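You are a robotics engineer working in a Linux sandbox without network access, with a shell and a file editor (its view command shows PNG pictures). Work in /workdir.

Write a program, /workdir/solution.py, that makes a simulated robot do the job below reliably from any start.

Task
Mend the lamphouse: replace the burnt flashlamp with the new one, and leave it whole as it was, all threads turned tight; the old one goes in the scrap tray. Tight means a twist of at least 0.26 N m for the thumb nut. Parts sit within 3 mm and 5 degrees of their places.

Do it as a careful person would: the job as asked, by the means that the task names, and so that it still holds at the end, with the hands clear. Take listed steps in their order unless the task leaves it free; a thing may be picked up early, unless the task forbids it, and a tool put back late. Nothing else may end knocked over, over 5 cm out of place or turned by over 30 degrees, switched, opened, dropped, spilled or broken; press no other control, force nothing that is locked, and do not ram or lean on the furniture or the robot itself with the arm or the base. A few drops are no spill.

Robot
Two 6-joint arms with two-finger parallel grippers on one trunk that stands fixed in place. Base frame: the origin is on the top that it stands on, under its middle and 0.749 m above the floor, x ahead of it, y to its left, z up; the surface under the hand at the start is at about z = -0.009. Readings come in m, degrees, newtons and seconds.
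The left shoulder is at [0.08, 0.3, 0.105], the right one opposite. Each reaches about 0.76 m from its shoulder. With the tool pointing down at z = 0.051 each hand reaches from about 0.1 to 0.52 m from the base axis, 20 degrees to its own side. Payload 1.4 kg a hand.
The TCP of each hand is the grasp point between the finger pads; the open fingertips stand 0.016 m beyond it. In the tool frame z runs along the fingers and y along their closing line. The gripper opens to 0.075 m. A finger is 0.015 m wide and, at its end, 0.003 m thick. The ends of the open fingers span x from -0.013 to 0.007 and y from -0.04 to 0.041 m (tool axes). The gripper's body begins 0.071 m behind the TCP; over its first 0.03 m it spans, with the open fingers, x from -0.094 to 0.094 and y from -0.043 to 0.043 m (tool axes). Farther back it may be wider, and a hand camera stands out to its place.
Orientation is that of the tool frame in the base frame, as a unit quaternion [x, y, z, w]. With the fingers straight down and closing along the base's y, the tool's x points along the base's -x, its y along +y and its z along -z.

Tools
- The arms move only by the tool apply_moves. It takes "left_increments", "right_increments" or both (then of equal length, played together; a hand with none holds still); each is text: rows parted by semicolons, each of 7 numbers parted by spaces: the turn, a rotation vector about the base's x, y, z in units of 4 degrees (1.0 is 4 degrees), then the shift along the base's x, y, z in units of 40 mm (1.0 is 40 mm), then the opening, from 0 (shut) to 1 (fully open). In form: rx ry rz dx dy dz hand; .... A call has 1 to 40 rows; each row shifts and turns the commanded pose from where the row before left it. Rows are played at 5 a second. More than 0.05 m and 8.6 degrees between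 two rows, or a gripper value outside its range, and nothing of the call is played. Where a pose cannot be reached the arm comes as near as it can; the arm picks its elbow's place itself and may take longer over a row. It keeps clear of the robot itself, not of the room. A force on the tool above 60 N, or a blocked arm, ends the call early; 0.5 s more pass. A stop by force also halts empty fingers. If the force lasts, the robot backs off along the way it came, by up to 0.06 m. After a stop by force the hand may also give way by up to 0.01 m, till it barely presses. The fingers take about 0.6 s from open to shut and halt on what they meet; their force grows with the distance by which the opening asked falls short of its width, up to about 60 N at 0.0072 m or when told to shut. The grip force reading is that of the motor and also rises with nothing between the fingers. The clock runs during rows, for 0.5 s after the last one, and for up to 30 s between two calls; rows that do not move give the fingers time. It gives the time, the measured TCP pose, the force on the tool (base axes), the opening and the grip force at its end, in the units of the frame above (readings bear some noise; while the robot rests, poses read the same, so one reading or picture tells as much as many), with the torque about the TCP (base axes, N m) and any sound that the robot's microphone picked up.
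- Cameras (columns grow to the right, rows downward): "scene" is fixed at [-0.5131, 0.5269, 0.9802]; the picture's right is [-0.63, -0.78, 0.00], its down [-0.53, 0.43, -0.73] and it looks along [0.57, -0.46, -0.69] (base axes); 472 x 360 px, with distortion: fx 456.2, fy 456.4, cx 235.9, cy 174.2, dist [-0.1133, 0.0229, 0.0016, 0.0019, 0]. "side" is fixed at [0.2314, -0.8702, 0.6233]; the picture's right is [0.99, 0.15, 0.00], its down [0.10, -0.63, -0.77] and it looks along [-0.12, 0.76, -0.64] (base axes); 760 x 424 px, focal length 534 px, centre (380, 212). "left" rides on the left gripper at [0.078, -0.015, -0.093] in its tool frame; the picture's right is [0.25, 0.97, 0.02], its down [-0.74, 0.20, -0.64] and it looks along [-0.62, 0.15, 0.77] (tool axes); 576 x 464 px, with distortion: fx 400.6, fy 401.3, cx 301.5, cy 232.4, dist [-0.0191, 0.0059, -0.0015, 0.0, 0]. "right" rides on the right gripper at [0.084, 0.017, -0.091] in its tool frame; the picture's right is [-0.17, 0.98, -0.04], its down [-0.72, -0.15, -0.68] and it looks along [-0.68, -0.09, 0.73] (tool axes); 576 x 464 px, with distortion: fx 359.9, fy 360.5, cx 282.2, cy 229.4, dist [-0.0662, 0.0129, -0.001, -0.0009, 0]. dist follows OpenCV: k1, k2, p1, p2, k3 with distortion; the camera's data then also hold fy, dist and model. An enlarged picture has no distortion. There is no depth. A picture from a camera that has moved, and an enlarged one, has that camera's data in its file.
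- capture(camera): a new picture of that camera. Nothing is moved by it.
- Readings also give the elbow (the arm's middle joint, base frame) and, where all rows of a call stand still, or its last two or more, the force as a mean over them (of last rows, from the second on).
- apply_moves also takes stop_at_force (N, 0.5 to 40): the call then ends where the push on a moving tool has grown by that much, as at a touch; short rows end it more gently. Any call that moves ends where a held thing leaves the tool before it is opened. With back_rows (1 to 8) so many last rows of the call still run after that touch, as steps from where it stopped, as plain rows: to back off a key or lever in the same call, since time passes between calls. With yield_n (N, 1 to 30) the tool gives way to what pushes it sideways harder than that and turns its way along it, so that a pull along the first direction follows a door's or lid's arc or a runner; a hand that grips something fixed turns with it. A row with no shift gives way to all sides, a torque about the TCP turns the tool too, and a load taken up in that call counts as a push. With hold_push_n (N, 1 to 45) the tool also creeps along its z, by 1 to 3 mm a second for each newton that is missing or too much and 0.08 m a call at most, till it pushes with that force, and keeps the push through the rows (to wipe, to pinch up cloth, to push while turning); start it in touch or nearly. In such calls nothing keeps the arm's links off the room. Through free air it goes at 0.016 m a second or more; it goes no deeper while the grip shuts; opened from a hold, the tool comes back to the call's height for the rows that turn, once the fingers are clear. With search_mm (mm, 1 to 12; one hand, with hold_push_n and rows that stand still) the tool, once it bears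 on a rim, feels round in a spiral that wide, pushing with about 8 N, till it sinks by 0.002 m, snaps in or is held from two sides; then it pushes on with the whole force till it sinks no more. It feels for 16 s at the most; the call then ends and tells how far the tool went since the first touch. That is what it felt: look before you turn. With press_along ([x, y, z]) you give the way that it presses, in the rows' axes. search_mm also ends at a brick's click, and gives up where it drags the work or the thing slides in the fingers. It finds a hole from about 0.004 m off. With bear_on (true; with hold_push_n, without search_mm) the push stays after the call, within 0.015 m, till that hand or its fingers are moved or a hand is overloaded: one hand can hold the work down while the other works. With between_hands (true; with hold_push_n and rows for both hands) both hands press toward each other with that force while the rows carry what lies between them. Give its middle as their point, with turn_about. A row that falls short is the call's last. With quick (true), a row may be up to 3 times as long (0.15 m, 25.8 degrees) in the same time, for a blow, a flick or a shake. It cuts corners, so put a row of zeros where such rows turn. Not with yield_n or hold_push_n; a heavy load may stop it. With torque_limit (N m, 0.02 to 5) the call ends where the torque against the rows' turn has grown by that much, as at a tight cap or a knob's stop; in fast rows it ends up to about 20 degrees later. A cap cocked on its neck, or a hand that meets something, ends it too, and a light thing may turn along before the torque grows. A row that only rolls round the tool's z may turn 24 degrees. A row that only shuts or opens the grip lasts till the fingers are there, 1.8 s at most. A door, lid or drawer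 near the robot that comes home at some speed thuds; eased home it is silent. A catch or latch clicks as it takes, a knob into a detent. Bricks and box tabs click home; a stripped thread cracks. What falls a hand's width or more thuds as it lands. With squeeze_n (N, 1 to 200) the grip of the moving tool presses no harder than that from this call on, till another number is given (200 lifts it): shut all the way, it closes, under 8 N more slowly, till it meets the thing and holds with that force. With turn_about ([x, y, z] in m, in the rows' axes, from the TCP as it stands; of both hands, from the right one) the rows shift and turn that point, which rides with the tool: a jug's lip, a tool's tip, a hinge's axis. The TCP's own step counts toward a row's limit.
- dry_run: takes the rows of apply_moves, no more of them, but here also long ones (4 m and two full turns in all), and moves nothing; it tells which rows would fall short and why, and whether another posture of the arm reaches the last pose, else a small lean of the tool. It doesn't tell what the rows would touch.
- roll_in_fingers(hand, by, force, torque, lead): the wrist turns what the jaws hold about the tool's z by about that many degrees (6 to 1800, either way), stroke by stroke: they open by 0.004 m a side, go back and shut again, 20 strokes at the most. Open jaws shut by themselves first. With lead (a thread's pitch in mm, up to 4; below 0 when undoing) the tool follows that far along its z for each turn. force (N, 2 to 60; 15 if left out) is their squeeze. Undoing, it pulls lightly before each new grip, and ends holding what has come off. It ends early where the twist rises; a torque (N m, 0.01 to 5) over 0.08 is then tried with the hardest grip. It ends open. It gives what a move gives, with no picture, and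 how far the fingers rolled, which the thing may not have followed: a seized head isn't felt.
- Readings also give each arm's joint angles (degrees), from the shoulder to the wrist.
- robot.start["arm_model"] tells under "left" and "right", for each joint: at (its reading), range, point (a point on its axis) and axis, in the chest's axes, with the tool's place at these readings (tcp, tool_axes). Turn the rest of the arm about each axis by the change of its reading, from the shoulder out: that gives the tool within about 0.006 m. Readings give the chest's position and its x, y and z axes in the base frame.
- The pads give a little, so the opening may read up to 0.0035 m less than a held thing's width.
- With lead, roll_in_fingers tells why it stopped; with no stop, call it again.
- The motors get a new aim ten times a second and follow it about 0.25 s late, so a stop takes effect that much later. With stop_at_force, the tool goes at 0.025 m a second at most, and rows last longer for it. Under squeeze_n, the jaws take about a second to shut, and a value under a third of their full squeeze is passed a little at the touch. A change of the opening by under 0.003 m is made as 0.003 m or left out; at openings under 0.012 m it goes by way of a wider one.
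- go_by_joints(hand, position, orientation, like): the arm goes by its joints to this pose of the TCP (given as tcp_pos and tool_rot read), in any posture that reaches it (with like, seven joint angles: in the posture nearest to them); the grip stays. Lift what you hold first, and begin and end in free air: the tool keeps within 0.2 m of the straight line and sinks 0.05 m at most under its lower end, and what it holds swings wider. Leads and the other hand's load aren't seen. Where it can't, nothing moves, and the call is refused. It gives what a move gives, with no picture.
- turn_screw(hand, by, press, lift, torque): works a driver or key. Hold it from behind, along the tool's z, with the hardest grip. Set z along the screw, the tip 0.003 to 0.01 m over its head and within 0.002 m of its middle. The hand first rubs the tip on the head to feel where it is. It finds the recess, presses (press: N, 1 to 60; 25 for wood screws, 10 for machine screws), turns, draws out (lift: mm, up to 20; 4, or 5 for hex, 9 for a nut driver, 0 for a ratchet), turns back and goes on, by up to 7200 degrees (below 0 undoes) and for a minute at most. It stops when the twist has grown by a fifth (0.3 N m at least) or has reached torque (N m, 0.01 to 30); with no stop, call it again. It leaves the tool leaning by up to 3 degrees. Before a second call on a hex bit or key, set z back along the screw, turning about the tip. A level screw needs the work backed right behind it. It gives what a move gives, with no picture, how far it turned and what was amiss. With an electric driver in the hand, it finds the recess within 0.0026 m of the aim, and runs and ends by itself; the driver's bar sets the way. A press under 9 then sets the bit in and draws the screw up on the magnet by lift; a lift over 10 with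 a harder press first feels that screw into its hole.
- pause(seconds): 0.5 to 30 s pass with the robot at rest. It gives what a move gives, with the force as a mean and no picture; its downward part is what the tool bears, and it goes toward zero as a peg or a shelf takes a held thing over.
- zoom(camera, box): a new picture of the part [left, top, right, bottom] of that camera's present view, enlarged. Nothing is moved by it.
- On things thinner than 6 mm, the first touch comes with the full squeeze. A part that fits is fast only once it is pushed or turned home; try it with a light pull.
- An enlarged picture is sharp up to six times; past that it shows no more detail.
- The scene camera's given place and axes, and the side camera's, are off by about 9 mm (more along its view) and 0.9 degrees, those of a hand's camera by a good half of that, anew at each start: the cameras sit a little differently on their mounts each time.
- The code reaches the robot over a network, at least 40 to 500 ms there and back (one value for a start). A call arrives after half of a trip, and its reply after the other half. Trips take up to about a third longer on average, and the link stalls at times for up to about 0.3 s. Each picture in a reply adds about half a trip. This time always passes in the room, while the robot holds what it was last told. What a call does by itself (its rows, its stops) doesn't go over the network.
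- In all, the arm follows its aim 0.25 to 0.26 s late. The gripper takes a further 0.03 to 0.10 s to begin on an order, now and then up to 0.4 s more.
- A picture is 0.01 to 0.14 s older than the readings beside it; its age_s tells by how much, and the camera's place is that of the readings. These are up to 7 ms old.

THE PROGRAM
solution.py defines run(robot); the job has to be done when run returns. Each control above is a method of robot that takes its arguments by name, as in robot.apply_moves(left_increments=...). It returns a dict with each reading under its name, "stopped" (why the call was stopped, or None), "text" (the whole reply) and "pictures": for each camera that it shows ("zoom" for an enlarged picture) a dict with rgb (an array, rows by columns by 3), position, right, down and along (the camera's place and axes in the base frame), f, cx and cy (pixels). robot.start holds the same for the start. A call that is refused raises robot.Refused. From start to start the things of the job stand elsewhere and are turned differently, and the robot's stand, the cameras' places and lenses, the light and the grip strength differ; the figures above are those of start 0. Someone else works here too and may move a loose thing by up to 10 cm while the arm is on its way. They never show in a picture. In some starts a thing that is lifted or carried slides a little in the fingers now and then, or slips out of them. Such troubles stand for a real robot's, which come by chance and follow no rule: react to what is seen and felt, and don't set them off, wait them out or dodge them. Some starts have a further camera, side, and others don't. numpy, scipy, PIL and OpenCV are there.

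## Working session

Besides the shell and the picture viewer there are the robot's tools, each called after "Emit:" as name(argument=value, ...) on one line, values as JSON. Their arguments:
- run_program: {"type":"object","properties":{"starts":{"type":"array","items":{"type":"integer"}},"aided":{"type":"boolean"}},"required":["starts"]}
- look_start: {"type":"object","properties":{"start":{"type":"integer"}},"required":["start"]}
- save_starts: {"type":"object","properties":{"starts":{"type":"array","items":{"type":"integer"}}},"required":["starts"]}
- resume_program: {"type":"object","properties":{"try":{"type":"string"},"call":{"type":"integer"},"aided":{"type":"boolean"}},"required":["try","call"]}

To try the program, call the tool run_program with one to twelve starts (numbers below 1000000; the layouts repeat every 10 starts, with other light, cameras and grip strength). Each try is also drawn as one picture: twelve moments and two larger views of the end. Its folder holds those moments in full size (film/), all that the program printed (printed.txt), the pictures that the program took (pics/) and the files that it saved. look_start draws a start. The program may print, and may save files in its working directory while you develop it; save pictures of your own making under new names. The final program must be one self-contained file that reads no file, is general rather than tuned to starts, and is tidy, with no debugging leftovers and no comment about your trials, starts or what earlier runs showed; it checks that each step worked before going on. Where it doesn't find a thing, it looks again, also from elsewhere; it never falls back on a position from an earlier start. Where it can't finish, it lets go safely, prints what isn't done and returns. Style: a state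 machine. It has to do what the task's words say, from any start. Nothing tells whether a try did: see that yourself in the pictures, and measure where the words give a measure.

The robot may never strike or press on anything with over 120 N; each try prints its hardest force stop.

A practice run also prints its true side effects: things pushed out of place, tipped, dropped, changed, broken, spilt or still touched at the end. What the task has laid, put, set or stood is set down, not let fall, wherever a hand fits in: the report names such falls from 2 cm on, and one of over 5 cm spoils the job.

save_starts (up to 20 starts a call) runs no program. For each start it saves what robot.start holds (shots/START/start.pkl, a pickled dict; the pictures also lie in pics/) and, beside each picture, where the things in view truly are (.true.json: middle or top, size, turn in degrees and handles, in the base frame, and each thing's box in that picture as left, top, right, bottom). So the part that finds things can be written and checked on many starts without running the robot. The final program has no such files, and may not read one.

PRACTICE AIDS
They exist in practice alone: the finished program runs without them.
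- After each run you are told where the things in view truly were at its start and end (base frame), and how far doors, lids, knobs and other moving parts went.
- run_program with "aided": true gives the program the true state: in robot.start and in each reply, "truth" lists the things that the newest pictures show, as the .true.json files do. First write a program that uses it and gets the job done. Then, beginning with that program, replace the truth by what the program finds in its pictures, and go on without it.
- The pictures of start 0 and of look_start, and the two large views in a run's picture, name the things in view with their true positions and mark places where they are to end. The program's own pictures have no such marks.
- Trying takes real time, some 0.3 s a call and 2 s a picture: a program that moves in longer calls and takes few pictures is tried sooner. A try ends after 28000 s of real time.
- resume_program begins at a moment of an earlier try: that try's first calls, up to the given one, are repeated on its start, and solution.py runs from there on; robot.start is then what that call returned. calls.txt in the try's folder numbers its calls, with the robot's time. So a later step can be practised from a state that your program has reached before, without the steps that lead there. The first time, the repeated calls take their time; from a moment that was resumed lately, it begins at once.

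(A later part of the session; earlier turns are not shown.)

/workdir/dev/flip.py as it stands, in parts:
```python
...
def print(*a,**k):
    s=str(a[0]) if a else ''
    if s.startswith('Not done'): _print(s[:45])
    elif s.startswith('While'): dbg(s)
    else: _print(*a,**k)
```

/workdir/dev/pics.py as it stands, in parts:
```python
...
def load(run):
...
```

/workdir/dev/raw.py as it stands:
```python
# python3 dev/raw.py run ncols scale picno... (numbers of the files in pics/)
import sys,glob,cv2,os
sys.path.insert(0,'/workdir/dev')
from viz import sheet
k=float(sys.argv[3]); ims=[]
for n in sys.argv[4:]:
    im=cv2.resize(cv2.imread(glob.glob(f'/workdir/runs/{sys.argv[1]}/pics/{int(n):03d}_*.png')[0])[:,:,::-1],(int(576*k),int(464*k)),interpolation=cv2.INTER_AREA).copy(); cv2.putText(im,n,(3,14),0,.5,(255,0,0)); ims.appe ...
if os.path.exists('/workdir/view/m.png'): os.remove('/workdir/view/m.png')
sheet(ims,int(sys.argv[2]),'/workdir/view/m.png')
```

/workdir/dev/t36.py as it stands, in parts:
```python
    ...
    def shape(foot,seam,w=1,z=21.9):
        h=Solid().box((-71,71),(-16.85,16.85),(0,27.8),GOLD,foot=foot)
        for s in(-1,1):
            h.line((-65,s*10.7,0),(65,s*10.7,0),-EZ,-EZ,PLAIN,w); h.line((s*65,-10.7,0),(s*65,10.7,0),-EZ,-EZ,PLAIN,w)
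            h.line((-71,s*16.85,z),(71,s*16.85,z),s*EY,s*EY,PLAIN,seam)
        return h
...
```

View /workdir/view/e159.png

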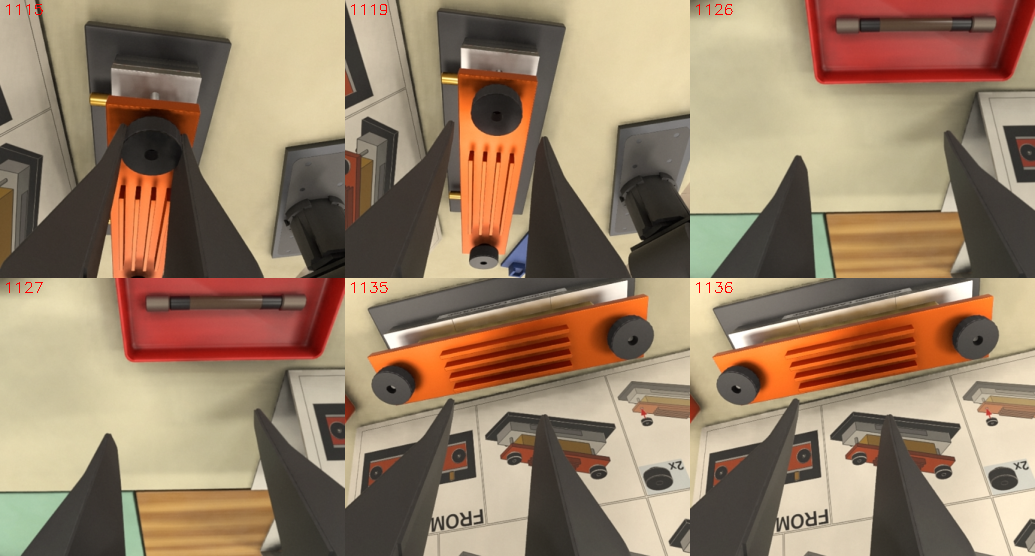

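View /workdir/runs/042_start164/film.png

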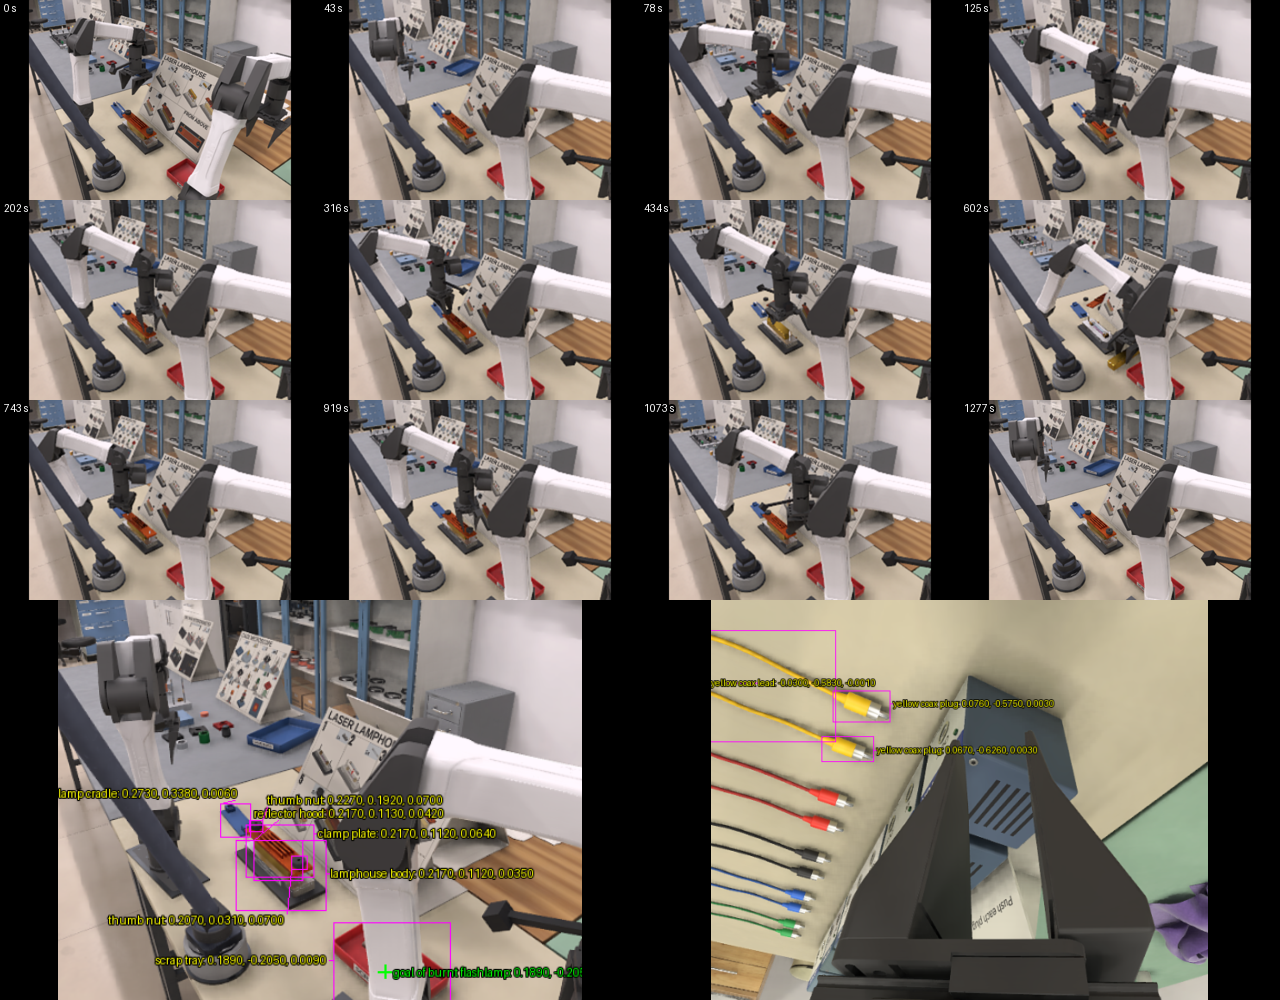

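```bash
cd /workdir; python3 dev/raw.py 042_start164 5 0.5 217 221 226 230 231 239 241 243 253 259 266 273 279 289 302; mv view/m.png view/n164.png
python3 - <<'E'
import re,glob
for s in (159,165):
    n=sorted(int(p.split('/')[-1].split('_')[0]) for p in glob.glob(f'/workdir/runs/042_start{s}/pics/*.png'))
    print(s,[k for k in n if 430<k<880])
E
```

```text
159 [436, 440, 442, 444, 445, 457, 461, 466, 468, 471, 480, 484, 486, 488, 489, 505, 510, 518, 520, 523, 530, 535, 537, 539, 540, 565, 570, 574, 575, 584, 586, 589, 597, 601, 603, 605, 606, 617, 621, 627, 629, 631, 638, 645, 652, 659, 665, 673, 679, 680, 685, 689, 693, 694, 698, 702, 706, 714, 716, 718, 725, 730, 732, 734, 735, 748, 752, 758, 760, 762, 768, 775, 781, 788, 794, 800, 807, 812, 814, 816, 823, 825, 828, 830, 832, 834, 836, 838, 840, 842, 844, 846, 848, 850, 852, 854, 856, 858, 860, 862, 864, 866, 868, 870, 872, 874, 876, 878]
165 [431, 433, 442, 451, 453, 456, 463, 468, 470, 472, 473, 486, 489, 490, 503, 507, 515, 517, 519, 524, 530, 532, 534, 535, 553, 558, 566, 575, 577, 579, 585, 590, 592, 594, 595, 611, 615, 621, 623, 626, 631, 635, 637, 639, 640, 649, 653, 659, 661, 663, 672, 678, 684, 691, 697, 703, 710, 716, 718, 720, 727, 731, 733, 735, 736, 748, 752, 758, 760, 762, 768, 774, 780, 787, 794, 800, 806, 812, 818, 823, 825, 827, 834, 837, 839, 841, 843, 845, 847, 849, 851, 853, 855, 857, 859, 861, 863, 865, 867, 869, 871, 873, 875, 877, 879]
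```

View /workdir/view/n164.png

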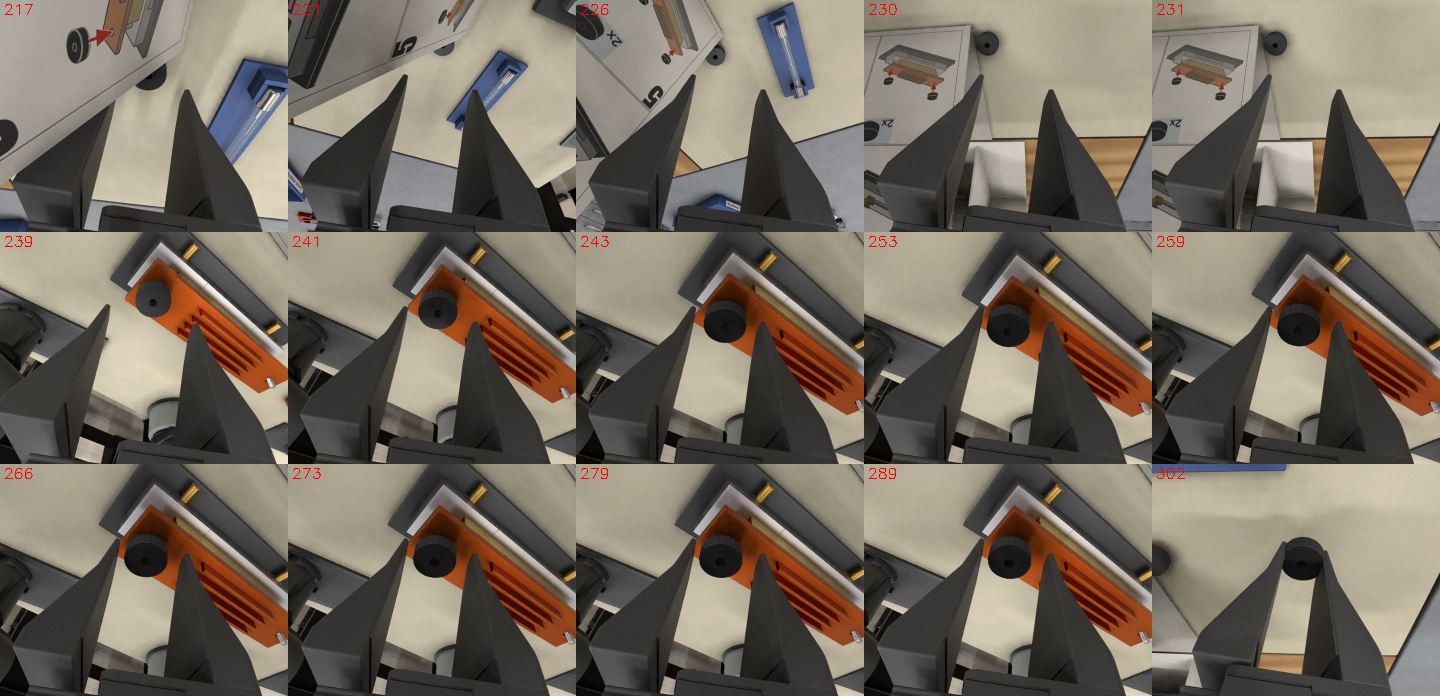

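```bash
cd /workdir; cmp solution.py builds/final_v8.py && echo same; rm -f view/l164.png view/k164.png; python3 - <<'E'
import cv2,numpy as np,glob
fs=sorted(glob.glob('runs/042_start164/film/*.png'))
ims=[]
for f in [fs[i] for i in (0,1,4,5,7,11)]:
    im=cv2.imread(f); h,w=im.shape[:2]
    c=cv2.resize(im[int(.18*h):int(.9*h),int(.28*w):int(.85*w)],None,fx=2,fy=2,interpolation=cv2.INTER_CUBIC)
    cv2.putText(c,f.split('/')[-1],(3,14),0,.5,(0,0,255)); ims.append(c)
cv2.imwrite('view/l164.png',np.vstack([np.hstack(ims[:3]),np.hstack(ims[3:])]))
E
python3 dev/raw.py 042_start164 3 0.8 192 205 217 221 226 230; mv view/m.png view/k164.png; sed -n 185,222p runs/042_start164/calls.txt
```

```text
same
185 247.3 s apply_moves
186 247.4 s capture
187 247.8 s dry_run
188 250.9 s apply_moves
189 251.7 s go_by_joints
190 251.8 s capture
191 252.2 s dry_run
192 254.9 s apply_moves
193 255.7 s go_by_joints
194 255.8 s capture
195 256.2 s dry_run
196 259.3 s apply_moves
197 260.1 s go_by_joints
198 260.2 s capture
199 260.4 s capture
200 261.6 s apply_moves
201 262.7 s apply_moves
202 263.7 s apply_moves
203 263.9 s dry_run
204 269.2 s apply_moves
205 270.0 s go_by_joints
206 270.2 s capture
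207 272.4 s apply_moves
208 272.5 s capture
209 274.3 s apply_moves
210 274.4 s capture
211 275.6 s apply_moves
212 276.8 s apply_moves
213 277.8 s apply_moves
214 278.9 s apply_moves
215 280.1 s apply_moves
216 283.5 s apply_moves
217 284.9 s apply_moves
218 288.2 s apply_moves
219 288.3 s capture
220 289.6 s apply_moves
221 290.8 s apply_moves
222 294.2 s apply_moves
```

View /workdir/view/l164.png

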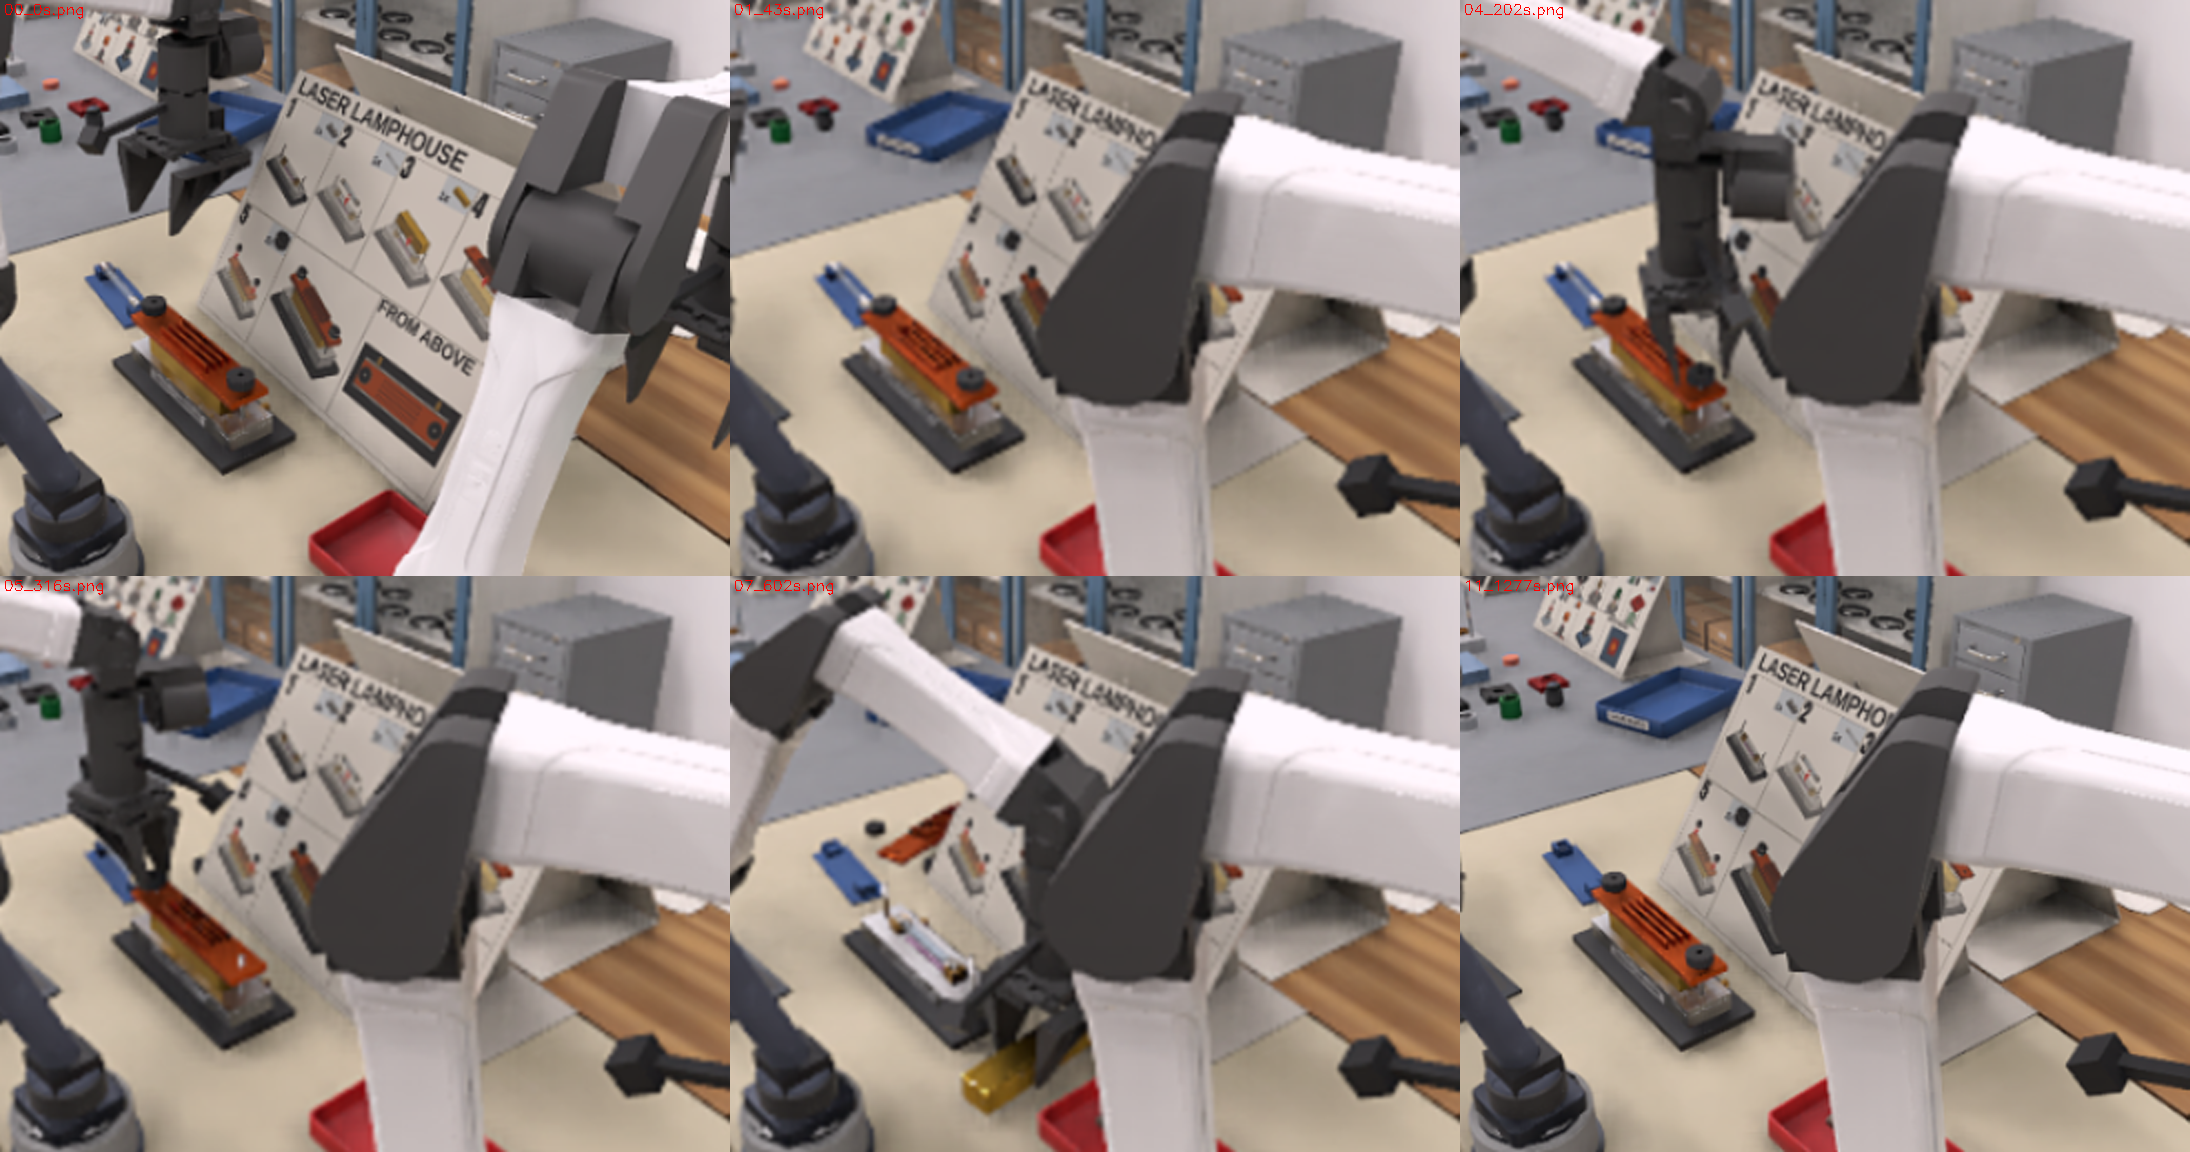

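View /workdir/view/k164.png

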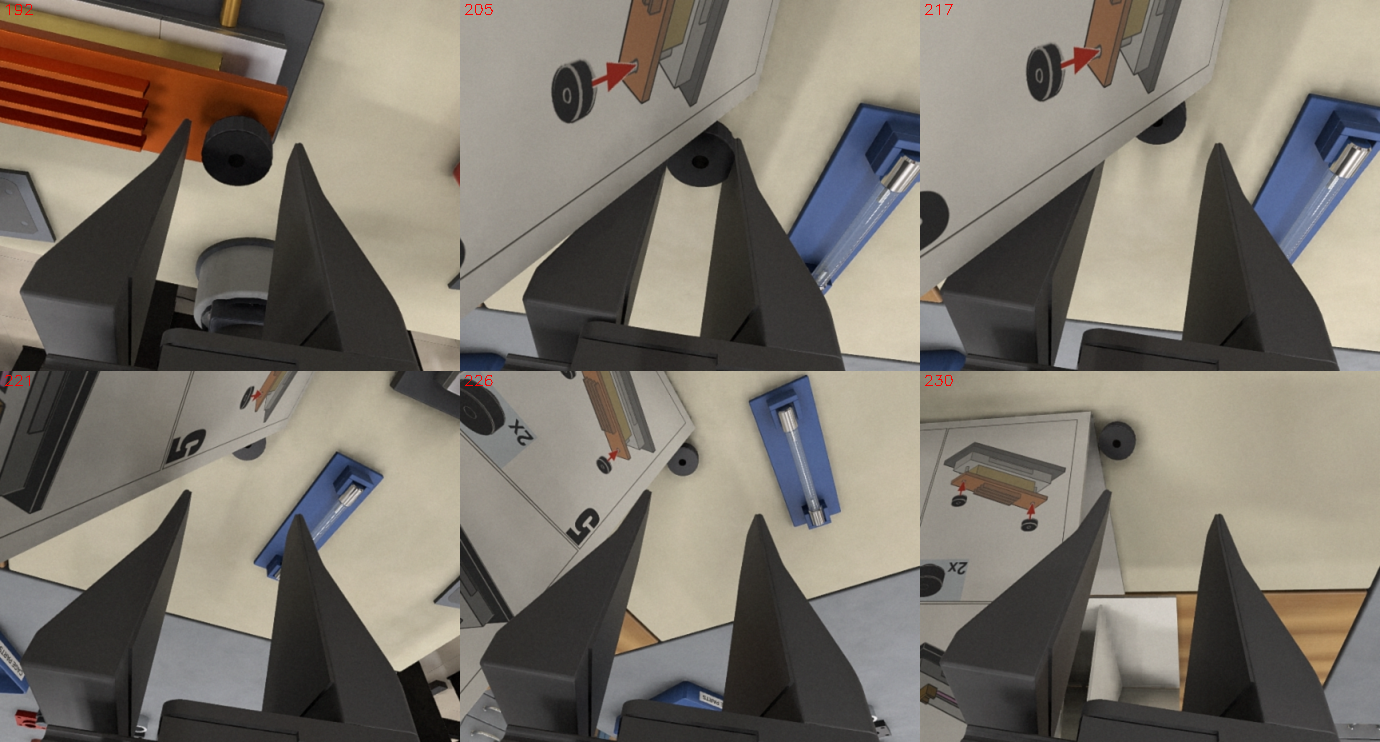

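```bash
cd /workdir; cmp solution.py builds/final_v8.py && echo same
python3 - <<'E'
import cv2,numpy as np,glob
fs=sorted(glob.glob('runs/042_start164/film/*.png'))
a,b=[cv2.imread(fs[i],0).astype(np.float32) for i in (0,11)]
h,w=a.shape; x0,y0=int(.28*w),int(.18*h)
def sh(x1,y1,x2,y2):
    s=np.s_[y0+y1//2:y0+y2//2,x0+x1//2:x0+x2//2]
    return cv2.phaseCorrelate(a[s].copy(),b[s].copy(),cv2.createHanningWindow(a[s].shape[::-1],cv2.CV_32F))
print('leaflet top',sh(270,80,380,200)); print('leaflet low',sh(210,200,320,320)); print('cabinet',sh(500,10,670,70))
E
grep -n -i 'leaflet' solution.py; ls dev | tr '\n' ' '
```

```text
same
leaflet top ((0.009896532648991041, 0.008065900099214929), 0.9943853543864356)
leaflet low ((-0.027674451925424393, 0.003571643852318118), 0.9916377487447526)
cabinet ((-0.03780210979884657, 0.07337317093638518), 1.0161871085343537)
345:# The leaflet is an A3 sheet on a stand. LEAFLET_INK tells how dark its print is, in squares of 15 mm.
346:LEAFLET_LEAN = 28 * DEG
347:LEAFLET_INK = """
371:def on_leaflet(across, up):
372:    return np.stack(np.broadcast_arrays(across, up * np.sin(LEAFLET_LEAN) - 96.5, up * np.cos(LEAFLET_LEAN) + 1), -1)
375:def leaflet_shape():
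376:    face = np.array([0, -np.cos(LEAFLET_LEAN), np.sin(LEAFLET_LEAN)])
377:    leaflet = Solid().hull([corner for x in (-210, 210)
378:                            for corner in (on_leaflet(x, 0), on_leaflet(x, 297), (x, 96.5, 0))], PLAIN)
380:        corners = on_leaflet(np.array([left, right, right, left]), np.array([low, low, high, high]))
382:            leaflet.line(corners[k - 1], corners[k], face, face, PLAIN, 0.3)
383:    return leaflet
1122:            return self.leaflet_guesses()
1141:    def leaflet_guesses(self):
1142:        """Scores and poses on the table where the picture shows something like the leaflet's print."""
1150:        printed = np.float32([[int(digit) for digit in row] for row in LEAFLET_INK.replace(".", "0").split()])
1153:        strip = on_leaflet(across, np.arange(296, 0, -7.5)[:, None]) * MM
1179:        self.leaflet = Thing(belief, "leaflet", leaflet_shape(), belief.add([0.01, 0.03, 0.02]))
1203:        self.things = [self.stand, self.leaflet, self.tray, self.cradle, self.body, self.old_lamp, self.new_lamp,
1223:        """How far points lie outside the area between the robot, these things and the table beside the leaflet."""
1225:        if self.leaflet.parent:
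1226:            corners.append(apply(self.leaflet.pose(), self.leaflet.solid.frame() * (1.9, 0.8, 0)))
1260:        in_front = not self.leaflet.parent or apply(inv(self.leaflet.pose()), places)[:, 1] < 0.05
1288:            apart = np.minimum(apart, thing.distance(points) - 0.004 * (thing is self.leaflet))
1442:        for thing in (self.room.body, self.room.cradle, self.room.tray, self.room.leaflet):
1460:            if self.room.leaflet.parent:
1605:        """Finds the leaflet, the lamphouse, the tray and the cradle."""
1611:            for thing in (room.leaflet, room.body, room.tray, room.cradle):
ang.py ang2.py ang3.py build.py cal1.pkl collect.py dims.py dr.sh drop.py drop2.py e1.py e2.py e3.py e4.py e5.py e6.py e7.py e8.py e9.py ed.py exp.py fake.py fk.sh fk_check.py flip.py fuzz.py fz2.py g.sh hooks.py jt.py lamp_ref.pkl last.py lib0.py mont.py multi.py o.sh off.py pics.py probe.py raw.py replay.py sh.py slip.py smoke.py st.py summ.py sw.py t1.py t10.py t11.py t12.py t13.py t14.py t15.py t16.py t17.py t18.py t19.py t2.py t20.py t20.sh t21.py t22.py t23.py t24.py t25.py t26.py t27.py t28.py t29.py t3.py t30.py t31.py t32.py t33.py t34.py t35.py t36.py t37.py t38.py t4.py t5.py t6.py t7.py t8.py t9.py tr.py tt.py tw.py viz.py 
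```

```bash
cd /workdir; sed -n 1085,1300p solution.py; sed -n 1430,1630p solution.py
```

```text
class View:
    """A picture, read as a chart of the table."""

    def __init__(self, room, camera, points=None):
        self.room, self.camera, self.picture = room, camera, camera.shoot(points)

    def chart(self, height, skip=()):
        """The colours at this height over the table, and where nothing known but skip hides them."""
        T = self.camera.pose()
        points = apply(self.room.belief.pose(), CHART + height * EZ)
        local = apply(inv(T), points)
        pixels = self.picture.project(local)
        shown = self.picture.shows(pixels) & (local[..., 2] > 0.03)
        rays, distance = unit(local[shown]), norm(local[shown])
        screens = [(thing.solid, inv(T) @ thing.placed()) for thing in self.room.screens(skip)]
        clear = first_hit(screens, rays)[0] > distance + 0.03
        for arm in [arm for arm in self.room.arms if arm is not self.camera.arm]:
            for centre in apply(inv(T), np.vstack([arm.limb(arm.q, link, 8) for link in (1, 2)])):
                along = np.clip(rays @ centre, 0, distance)
                clear &= centre @ centre - along * (2 * rays @ centre - along) > 0.045 ** 2
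        shown[shown] = clear
        return self.picture.colours(pixels), shown

    def bare(self):
        """Where the chart shows the bare table."""
        rgb, shown = self.chart(0)
        shown &= self.room.outside(CHART, self.room.things) < 0
        if shown.sum() < 500:
            return np.zeros_like(shown)
        tone = np.log((rgb + 5) / (np.percentile(rgb[shown], 60, axis=0) + 5))
        rough = ndimage.morphological_gradient(tone.mean(-1), 3)
        return shown & (np.ptp(tone, axis=-1) < 0.2) & (np.abs(tone.mean(-1) + 0.15) < 0.5) & (rough < 0.3)

    def guesses(self, thing):
        """Scores and poses on the table where the picture shows something like the thing's mark."""
        if thing.mark is None:
            return self.leaflet_guesses()
        stuff, length, width, height = thing.mark
        rgb, shown = self.chart(height * MM, self.room.pile(thing))
        like = looks_like(rgb, stuff) * shown
        if stuff in (PLAIN, DARK):
            around = cv2.medianBlur(np.clip(rgb, 0, 255).astype(np.uint8), 15).astype(float)
            like *= ramp(norm(rgb - around) / (norm(around) + 10), 0.06, 0.2 if stuff == PLAIN else 0.5)
        yaws = thing.heading + np.arange(-90, 90, 6) * DEG
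        patch = np.moveaxis(np.mgrid[-30:31, -30:31, 0:1], 0, -1)[:, :, 0] * CELL / MM
        score = []
        for yaw in yaws:
            beyond = (np.abs(patch @ rot(EZ * yaw))[..., :2] - np.array([length, width]) * thing.scale() / 2).max(-1)
            inside, ring = ramp(beyond, 2, -2), (beyond > 7) & (beyond < 18)
            score.append((cv2.filter2D(like, -1, 1.4 * inside - ring) - cv2.filter2D(0.4 * shown, -1, inside))
                         / inside.sum())
        best = np.max(score, 0)
        return [(best[i, j], flat(CHART[i, j] + thing.lift(), yaws[np.array(score)[:, i, j].argmax()]))
                for i, j in peaks(best, 0.12, 9)]

    def leaflet_guesses(self):
        """Scores and poses on the table where the picture shows something like the leaflet's print."""
        back = inv(self.camera.pose()) @ self.room.belief.pose()
        square = 0.015 * self.picture.focal[0] / norm(apply(back, (0.35, 0, 0.1)))
        grey = self.picture.rgb.min(2) + 10
        ink = 1 - grey / cv2.morphologyEx(grey, cv2.MORPH_CLOSE, np.ones((int(4.5 * square),) * 2))
        if self.camera.arm:
            ink[self.room.blind_spots(self.camera.arm)] = 0.1
        ink = cv2.GaussianBlur(ink, (0, 0), 0.35 * square)
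        printed = np.float32([[int(digit) for digit in row] for row in LEAFLET_INK.replace(".", "0").split()])
        printed = cv2.resize(printed, None, fx=2, fy=2)
        across, yaws, ranges = np.arange(-700, 700, 7.5), np.arange(-134, -45, 4) * DEG, np.arange(0.2, 0.52, 0.012)
        strip = on_leaflet(across, np.arange(296, 0, -7.5)[:, None]) * MM
        score = np.zeros((len(yaws), len(ranges), len(across) - printed.shape[1] + 1))
        for i, j in np.ndindex(score.shape[:2]):
            T = back @ spin(EZ, yaws[i]) @ pose(EY * ranges[j])
            if inv(T)[1, 3] < 0:
                pixels = self.picture.project(apply(T, strip)).astype(np.float32)
                seen = cv2.remap(ink, pixels, None, cv2.INTER_LINEAR, borderValue=0.1)
                score[i, j] = cv2.matchTemplate(seen, printed, cv2.TM_CCOEFF_NORMED)[0]
        return [(score[i, j, k], spin(EZ, yaws[i]) @ pose(((across[k] + 206) * MM, ranges[j], 0)))
                for i, j, k in peaks(score, 0.35, 5)]


# ----------------------------------------------------------------------------- the room and ways through it

JOINT_EFFORT = np.array([0.3, 0.3, 0.3, 0.15, 0.15, 0.08])


class Room:
    """The arms and all things, with the means to move among them."""

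    def __init__(self, robot):
        self.belief = belief = Belief()
        self.arms = [Arm(robot, belief, side) for side in ("left", "right")]
        self.camera = Camera(robot, belief, "scene")
        size = belief.add([0.06])
        self.stand = Thing(belief, "stand", stand_shape(), belief.add([0]))
        self.leaflet = Thing(belief, "leaflet", leaflet_shape(), belief.add([0.01, 0.03, 0.02]))
        self.tray = Thing(belief, "scrap tray", tray_shape(), belief.add([0.025, 0.018, 0.02]), (RED, 180, 102, 18))
        self.cradle = Thing(belief, "lamp cradle", cradle_shape(), size, (BLUE, 140, 50, 7))
        self.body = Part(belief, "lamphouse", body_shape(), size, (ORANGE, 200, 46, 70),
                         seat=0 * EZ, entry=0.06, width=0.052, tips=0.026, squeeze=200)
        self.old_lamp, self.new_lamp = [
            Part(belief, which + " flashlamp", lamp_shape(), size, (PLAIN, 120, 12, 6),
                 seat=LAMP_Z * EZ, entry=0.007, width=0.010, tips=-0.009, squeeze=12, sway=0.4)
            for which in ("burnt", "new")]
        self.hood = Part(belief, "reflector hood", hood_shape(), size, (GOLD, 146, 40, 18),
                         seat=HOOD_Z * EZ, entry=0.018, width=0.0337, tips=0.005, squeeze=55)
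        self.plate = Part(belief, "clamp plate", plate_shape(), size, (ORANGE, 200, 46, 8),
                          seat=PLATE_Z * EZ, entry=STUD_TOP - PLATE_Z, width=0.0438, tips=0.0008, squeeze=55)
        self.nuts = [
            Part(belief, which + " thumb nut", nut_shape(), size, (DARK, 26, 26, 12), seat=(x, 0, NUT_Z + THREAD),
                 entry=STUD_TOP - NUT_Z - THREAD, width=0.0274, tips=0.003, squeeze=200, round_about=True)
            for which, x in (("first", -STUD_X), ("second", STUD_X))]
        self.hood.rests = np.array([(0, 0), (0, 90), (0, -90), (0, 180)]) * DEG
        self.hood.heaves = np.array([(yaw, lean, swing) for yaw in (0, 180) for lean in (0, -14, 14, -28, 28)
                                     for swing in (61, 45, 35, 0) if swing - lean < 75]) * DEG
        for nut in self.nuts:
            nut.rests = np.array([(0, 0), (0, 180), *zip(*combinations(range(0, 360, 30), [41, 90]))]) * DEG
            nut.heaves = np.array([(90, -33, 73), (-90, 40, 73), (90, 0, 41), (90, -20, 41), (-90, 20, 41),
                                   *zip(*combinations(range(0, 360, 15), [0, -25, 25], [0]))]) * DEG
        self.things = [self.stand, self.leaflet, self.tray, self.cradle, self.body, self.old_lamp, self.new_lamp,
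                       self.hood, self.plate, *self.nuts]
        self.working, self.bracing, self.slippery, self.needs_both = self.arms[0], None, False, False
        self.stand.put(belief, pose(0.007 * EZ), spread(0, 0))
        self.postures = {arm: self.sample_postures(arm) for arm in self.arms}

    def known(self, skip=()):
        return [thing for thing in self.things if thing.lowest().parent and thing not in skip]

    def other(self, arm):
        return self.arms[arm is self.arms[0]]

    def screens(self, skip=()):
        return self.known(skip) + [arm for arm in self.arms if arm not in skip]

    def pile(self, thing):
        """The thing with all that it lies on or under."""
        return [other for other in self.things if other.lowest() is thing.lowest()]

    def outside(self, points, things):
        """How far points lie outside the area between the robot, these things and the table beside the leaflet."""
        corners = [thing.rim() for thing in things if thing.parent is self.belief and thing is not self.stand]
        if self.leaflet.parent:
            corners.append(apply(self.leaflet.pose(), self.leaflet.solid.frame() * (1.9, 0.8, 0)))
        sides = ConvexHull(np.vstack(corners + [arm.base for arm in self.arms] + [-0.03 * EX])[:, :2]).equations
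        return (points[..., :2] @ sides[:, :2].T + sides[:, 2]).max(-1)

    def likely(self, thing):
        """Whether a thing is supposed to be near the others, and not where one of them is."""
        others = self.known(self.pile(thing))
        core = apply(thing.placed(), thing.solid.frame() * (0.8, 0.6, 0)) + 0.004 * EZ
        return self.outside(core, others).min() < 0.2 and all(other.distance(core).min() > 0 for other in others)

    def elbow_room(self, part):
        """How far a part keeps from all other things."""
        return min(other.distance(part.rim(0.002)).min() for other in self.known([part]))

    @staticmethod
    def blind_spots(arm):
        """The pixels of a hand's camera that the fingers and their load cover."""
        lens, back = arm.camera.lens, inv(arm.camera.pose())
        pixels = np.stack(np.meshgrid(*[np.arange(3.5, size, 8) for size in lens.size]), -1)
        depth, _ = first_hit([(own.solid, back @ own.placed()) for own in (arm, arm.held) if own], lens.rays(pixels))
        covered = ndimage.binary_dilation(np.isfinite(depth).reshape(pixels.shape[:2]))
        return cv2.resize(covered.astype(np.uint8), lens.size.tolist()) > 0

    def sample_postures(self, arm, count=3000):
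        """Joint angles with the hand all over the table, pointing down or leaning outward."""
        way, reach, height, roll = self.belief.random.uniform((-115 * DEG, 0.13, 0.05, -112 * DEG),
                                                              (115 * DEG, 0.48, 0.21, 112 * DEG), (count, 4)).T
        places = arm.base + np.column_stack([reach * np.cos(way), reach * np.sin(way), height])
        q = arm.solve(downward(places, way + np.pi + roll), read=True)
        return arm.within_limits(q[arm.leeway(q) > -12 * DEG], 3 * DEG)

    def at_home(self, arm, q):
        """Whether rows of joint angles keep a hand in its own work area, as unknown things may stand around that."""
        places = arm.read_pose(q)[:, :3, 3]
        in_front = not self.leaflet.parent or apply(inv(self.leaflet.pose()), places)[:, 1] < 0.05
        return in_front & (self.outside(places, []) < 1.2 * places[:, 2] - 0.075)

    def roaming(self, arm):
        return self.postures[arm][self.at_home(arm, self.postures[arm])]

    def clearance(self, arm, q, gap=None, load=None, skip=(), table=True):
        """For rows of joint angles, how far the arm and its load keep from things, and how far from the robot's body.

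        load is points in the tool's frame; left out, it is the thing that the hand holds. The other arm
        is one of the things; if it is skipped, it counts as folded away."""
        if load is None:
            load = apply(inv(arm.pose()), arm.held.rim()) if arm.held else np.zeros((0, 3))
        balls = np.vstack([arm.balls(gap), np.pad(load, ((0, 0), (0, 1)))])
        centres, radii = apply(arm.pose(q=q), balls[:, :3]), balls[:, 3]
        shoulder, elbow = np.split(arm.limb(q, 1, 2), 2, -2)
        bone = elbow - shoulder
        along = np.clip(((centres - shoulder) * bone).sum(-1) / (bone * bone).sum(-1), 0, 1)
        girth = 0.036 + 0.008 * ramp(along, 0.15, 0)
        to_bone = (norm(centres - shoulder - along[..., None] * bone) - radii - girth).min(-1)
        centres, radii = np.concatenate([centres, arm.forearm(q)], -2), np.pad(radii, (0, 7), constant_values=0.045)
        other = self.other(arm)
        theirs, sizes = other.bulk(other.folded if other in skip else other.q)
        points = centres.reshape(-1, 3)
        apart = points[:, 2] - self.belief.pose()[2, 3] if table else np.ones(len(points))
        near = ((points > theirs.min(0) - 0.15) & (points < theirs.max(0) + 0.15)).all(1)
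        apart[near] = np.minimum(apart[near], (cdist(points[near], theirs) - sizes).min(1) - 0.01)
        for thing in self.known([*skip, arm.held, self.stand]):
            apart = np.minimum(apart, thing.distance(points) - 0.004 * (thing is self.leaflet))
        apart, to_stand = np.reshape([apart, self.stand.distance(points) - 0.004], (2, *centres.shape[:-1])) - radii
        apart = np.where(radii > 0, apart, np.minimum(apart, to_stand))
        return np.array([apart.min(-1), np.minimum(to_stand.min(-1), to_bone)])

    @staticmethod
    def stretch(arm, a, b):
        """Rows of joint angles from a to b, without a."""
        T = arm.read_pose(np.linspace(a, b, 6))
        step = offset(T[:-1], T[1:])
        count = int(5 * max(norm(step[:, :3]).max() / 0.022, norm(step[:, 3:]).max() / (7 * DEG))) + 1
        return np.linspace(a, b, count + 1)[1:]

        return best

    def look(self, arm, thing=None, around=None):
        """Looks from where the hand is at its load and at a thing. Tells whether that was seen."""
        picture, match = arm.camera.shoot(around), None
        for each in [each for each in (arm.held, thing) if each]:
            match = self.fit(picture, arm.camera, each)
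        return bool(match) and match.share(thing or arm.held) > 0.45

    def glance(self, arm):
        """Looks at all that stands in view, and notes where the table is bare."""
        view = View(self.room, arm.camera)
        for thing in (self.room.body, self.room.cradle, self.room.tray, self.room.leaflet):
            if thing.parent:
                match = self.match(view.picture, arm.camera, self.room.pile(thing))
                if match.good(0.65) and match.merit() > 4:
                    match.accept()
        self.bare |= view.bare()

    def measure_fingers(self, arm):
        """Learns from the fingers' outlines how the camera sits on the hand."""
        for gap in (0, OPEN):
            arm.grip(gap)
            match = self.match(arm.camera.shoot(), arm.camera, [arm])
            if match.good(0.5):
                match.accept()

    def overview(self):
        """Raises both hands above everything, and takes pictures from there and from the room."""
        for arm in self.room.arms:
            if self.room.leaflet.parent:
                self.room.go(arm, OVERVIEW)
            else:
                risen = np.concatenate([arm.q[:1], OVERVIEW[1:]])
                arm.follow(np.vstack([self.room.stretch(arm, arm.q, risen), self.room.stretch(arm, risen, OVERVIEW)]))
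        return [View(self.room, owner.camera) for owner in (*self.room.arms, self.room)]

    def take_vantage(self, arm, points, weights=1.0):
        """Takes a hand to a new place from where its camera sees these points well."""
        self.room.make_way(arm)
        postures = self.room.roaming(arm)
        postures = postures[arm.read_pose(postures)[:, 2, 3] > 0.135]
        camera = arm.camera.pose(q=postures)
        local = apply(inv(camera), points)
        pixels = arm.camera.lens.project(local)
        seen = arm.camera.lens.shows(pixels, 25) & (local[..., 2] > 0.05)
        seen[seen] = ~self.room.blind_spots(arm)[tuple(pixels[seen].astype(int).T[::-1])]
        worth = seen * weights * (0.3 + ramp(norm(local), 0.6, 0.2))
        worth /= worth.sum(1).max() + 1e-9
        cost = 0.5 * norm((postures - arm.q) * JOINT_EFFORT)
        for earlier in self.vantages[arm][-3:]:
            cost += 0.6 * ramp(norm(offset(earlier, camera) * (1, 1, 1, 0.1, 0.1, 0.1)), 0.16, 0)
        some = np.argsort(cost - worth.sum(1))[:200]
        some = some[self.room.clearance(arm, postures[some]).min(0) > (0.02 if self.vantages[arm] else 0.03)][:30]
        if not len(some):
            raise Trouble(f"the {arm.name} has no place to look from")
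        for k in some:
            screens = [(thing.solid, inv(camera[k]) @ thing.placed()) for thing in self.room.known([arm.held])]
            worth[k] *= first_hit(screens, unit(local[k]))[0] > norm(local[k]) - 0.04
        best = some[np.argmin(cost[some] - worth[some].sum(1))]
        self.room.go(arm, postures[best])
        self.vantages[arm].append(camera[best])

    def inspect(self, arm, thing):
        """Looks at a thing from near by, and from a second place if need be."""
        for _ in range(2):
            self.take_vantage(arm, thing.rim(0.04))
            if self.look(arm, thing):
                self.glance(arm)
                return True
        return False

    def acquaint(self, arm):
        """Learns an arm's errors by looking at the lamphouse from several sides."""
        if arm not in self.acquainted:
            for _ in range(3):
                if not self.inspect(arm, self.room.body):
                    self.find(self.room.body)
            self.acquainted.append(arm)

    def suppose(self, thing, place, rest):
        yaw, thing.tilt = rest
        thing.put(self.belief, place @ spin(EZ, yaw), ANYWHERE)

    def try_rests(self, view, thing, place):
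        """A match for each way in which a thing can lie at a place on the table."""
        for rest in thing.rests:
            self.suppose(thing, place, rest)
            yield self.match(view.picture, view.camera, self.room.pile(thing), within=0.018)

    def spot(self, views, thing, wrong=()):
        """Puts a thing where the pictures show it best. Gives the view that does, or None."""
        found = []
        for score, place, view in [(*guess, view) for view in views for guess in view.guesses(thing)]:
            self.suppose(thing, place, thing.rests[0])
            if all(norm((place - T)[:2, 3]) > 0.03 for T in wrong) and self.room.likely(thing):
                found += [(score + match.share(), place, rest, match, view)
                          for rest, match in zip(thing.rests, self.try_rests(view, thing, place)) if match.good(0.35)]
        if not found:
            thing.parent = None
            return None
        _, place, rest, match, view = max(found, key=lambda each: each[0])
        self.suppose(thing, place, rest)
        match.accept()
        return view

    def close_view(self, arm, part):
        self.take_vantage(arm, part.rim(0.04))
        return View(self.room, arm.camera, surroundings(part.rim()))

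    def lying(self, arm, part, place):
        """Makes out from several sides which way up a part lies on the table. Tells whether it is seen to."""
        merits, shares = 0, []
        for _ in range(3):
            matches = list(self.try_rests(self.close_view(arm, part), part, place))
            merits = merits + np.array([match.merit() for match in matches])
            shares.append([match.share() for match in matches])
            best = merits.argmax()
            self.suppose(part, place, part.rests[best])
            if matches[best].good(0.35):
                matches[best].accept()
        return np.median(shares, 0)[best] > 0.55

    def propped(self, arm, part, place, tilts):
        """Makes out how a part lies with one end up on something. Tells whether several views agree on it."""
        view, found, supposed = self.close_view(arm, part), [], part.tilt
        for tilt, slope in zip(*combinations(tilts, np.arange(-24, 25, 8) * DEG)):
            part.tilt, T = tilt, place @ spin(EY, slope)
            part.put(self.belief, raised(T, -apply(T @ part.tipped(tilt), part.solid.corners)[:, 2].min()), PROPPED)
            found.append((self.match(view.picture, arm.camera, [part], within=0.025), part.base, tilt))
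        match, part.base, part.tilt = max(found, key=lambda each: each[0].merit() + 3 * (each[2] == supposed))
        if match.good(0.55):
            match.accept()
        return match.good(0.55) and self.inspect(arm, part) and self.inspect(arm, part)

    def study(self, arm, thing):
        """Makes out how a thing lies where it is supposed. Tells whether it is seen there."""
        if thing is self.room.body or not isinstance(thing, Part) or thing.parent is not self.belief:
            return self.inspect(arm, thing)
        place = flat(apply(thing.pose(), thing.middle()) * (1, 1, 0) + thing.lift(), bearing(thing.pose()[:, 0]))
        lying = self.lying(arm, thing, place)
        if thing in self.room.nuts or self.room.elbow_room(thing) > (-0.001 if lying else 0.02):
            return lying
        return self.propped(arm, thing, place, [thing.tilt] if lying else [tilt for _, tilt in thing.rests])

    def nearest_arm(self, point):
        return min(self.room.arms, key=lambda arm: norm(point - arm.base) + (0.2 if arm.held else 0))

    def find(self, thing):
        """Seeks a thing on the table, most of all around where it was, till a close look confirms it."""
        places = apply(self.belief.pose(), CHART[SPARSE].reshape(-1, 3))
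        if thing.parent is None:
            unseen = (1.1 - self.bare[SPARSE].ravel()) * np.exp(-((places[:, 0] - 0.2) / 0.12) ** 2)
            unseen *= np.min([other.distance(places) for other in self.room.known()], 0) > 0.02
        else:
            unseen = 0.02 + np.exp(-(norm((places - thing.pose()[:3, 3])[:, :2]) / 0.12) ** 2)
            thing.heading = bearing(thing.pose()[:, 0])
        wrong = []
        for attempt in range(8):
            thing.parent = None
            if attempt == 2:
                views = self.overview()
            else:
                arm = self.nearest_arm(places[np.argmax((cdist(places, places) < 0.15) @ unseen)])
                self.take_vantage(arm, places, unseen)
                views = [View(self.room, arm.camera), View(self.room, self.room.camera, places[unseen > unseen.mean()])]
                unseen *= 1 - 0.8 * views[0].chart(0.01)[1][SPARSE].ravel()
            if self.spot(views, thing, wrong):
                if self.study(self.nearest_arm(thing.pose()[:3, 3]), thing):
                    return
                wrong.append(thing.base)
        thing.parent = None
        raise Trouble(f"the {thing.name} is nowhere to be seen")

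    def survey(self):
        """Finds the leaflet, the lamphouse, the tray and the cradle."""
        room = self.room
        if not room.body.parent:
            for arm in room.arms:
                self.measure_fingers(arm)
            views = self.overview()
            for thing in (room.leaflet, room.body, room.tray, room.cradle):
                thing.parent = None
                first = self.spot(views, thing)
                for view in [view for view in views if first and view is not first]:
                    match = self.match(view.picture, view.camera, room.pile(thing))
                    if match.good(0.6) and match.merit() > 4:
                        match.accept()
            for view in views:
                self.bare |= view.bare()
        for thing in (room.body, room.tray, room.cradle):
            if not (thing.parent and self.inspect(self.nearest_arm(thing.pose()[:3, 3]), thing)):
                self.find(thing)


# ----------------------------------------------------------------------------- taking and placing parts

LAST_RESORT = 30
IN_SEAT = spread((0.7, 0.5, 0.2), (0.2, 0.2, 0.5))
```

```bash
cd /workdir; ls runs/042_start164/pics | sort -n | head -40 | tr '\n' ' '; ls runs/042_start164; cat runs/042_start164/pics/205_left.json; cat runs/042_start164/pics/230_left.json; python3 - <<'E'
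import json,glob
for s in (4,14,24,34):
    for f in glob.glob(f'/workdir/shots/{s}/**/*.true.json',recursive=True):
        d=json.load(open(f)); 
        L=d if isinstance(d,list) else d.get('things',d)
        print(s,f.split('/')[-1],[t for t in L if 'leaflet' in str(t)][:2])
E
python3 dev/raw.py 042_start164 4 0.6 $(ls runs/042_start164/pics | grep png | sort -n | head -16 | cut -d_ -f1)
```

```text
000_left.json 000_left.png 000_right.json 000_right.png 000_scene.json 000_scene.png 000_side.json 000_side.png 002_left.json 002_left.png 004_right.json 004_right.png 005_scene.json 005_scene.png 007_left.json 007_left.png 009_left.json 009_left.png 012_right.json 012_right.png 014_right.json 014_right.png 018_left.json 018_left.png 019_right.json 019_right.png 020_scene.json 020_scene.png 029_left.json 029_left.png 030_left.json 030_left.png 040_right.json 040_right.png 041_right.json 041_right.png 050_left.json 050_left.png 051_left.json 051_left.png calls.txt
film
film.png
pics
printed.txt
solution.py
```

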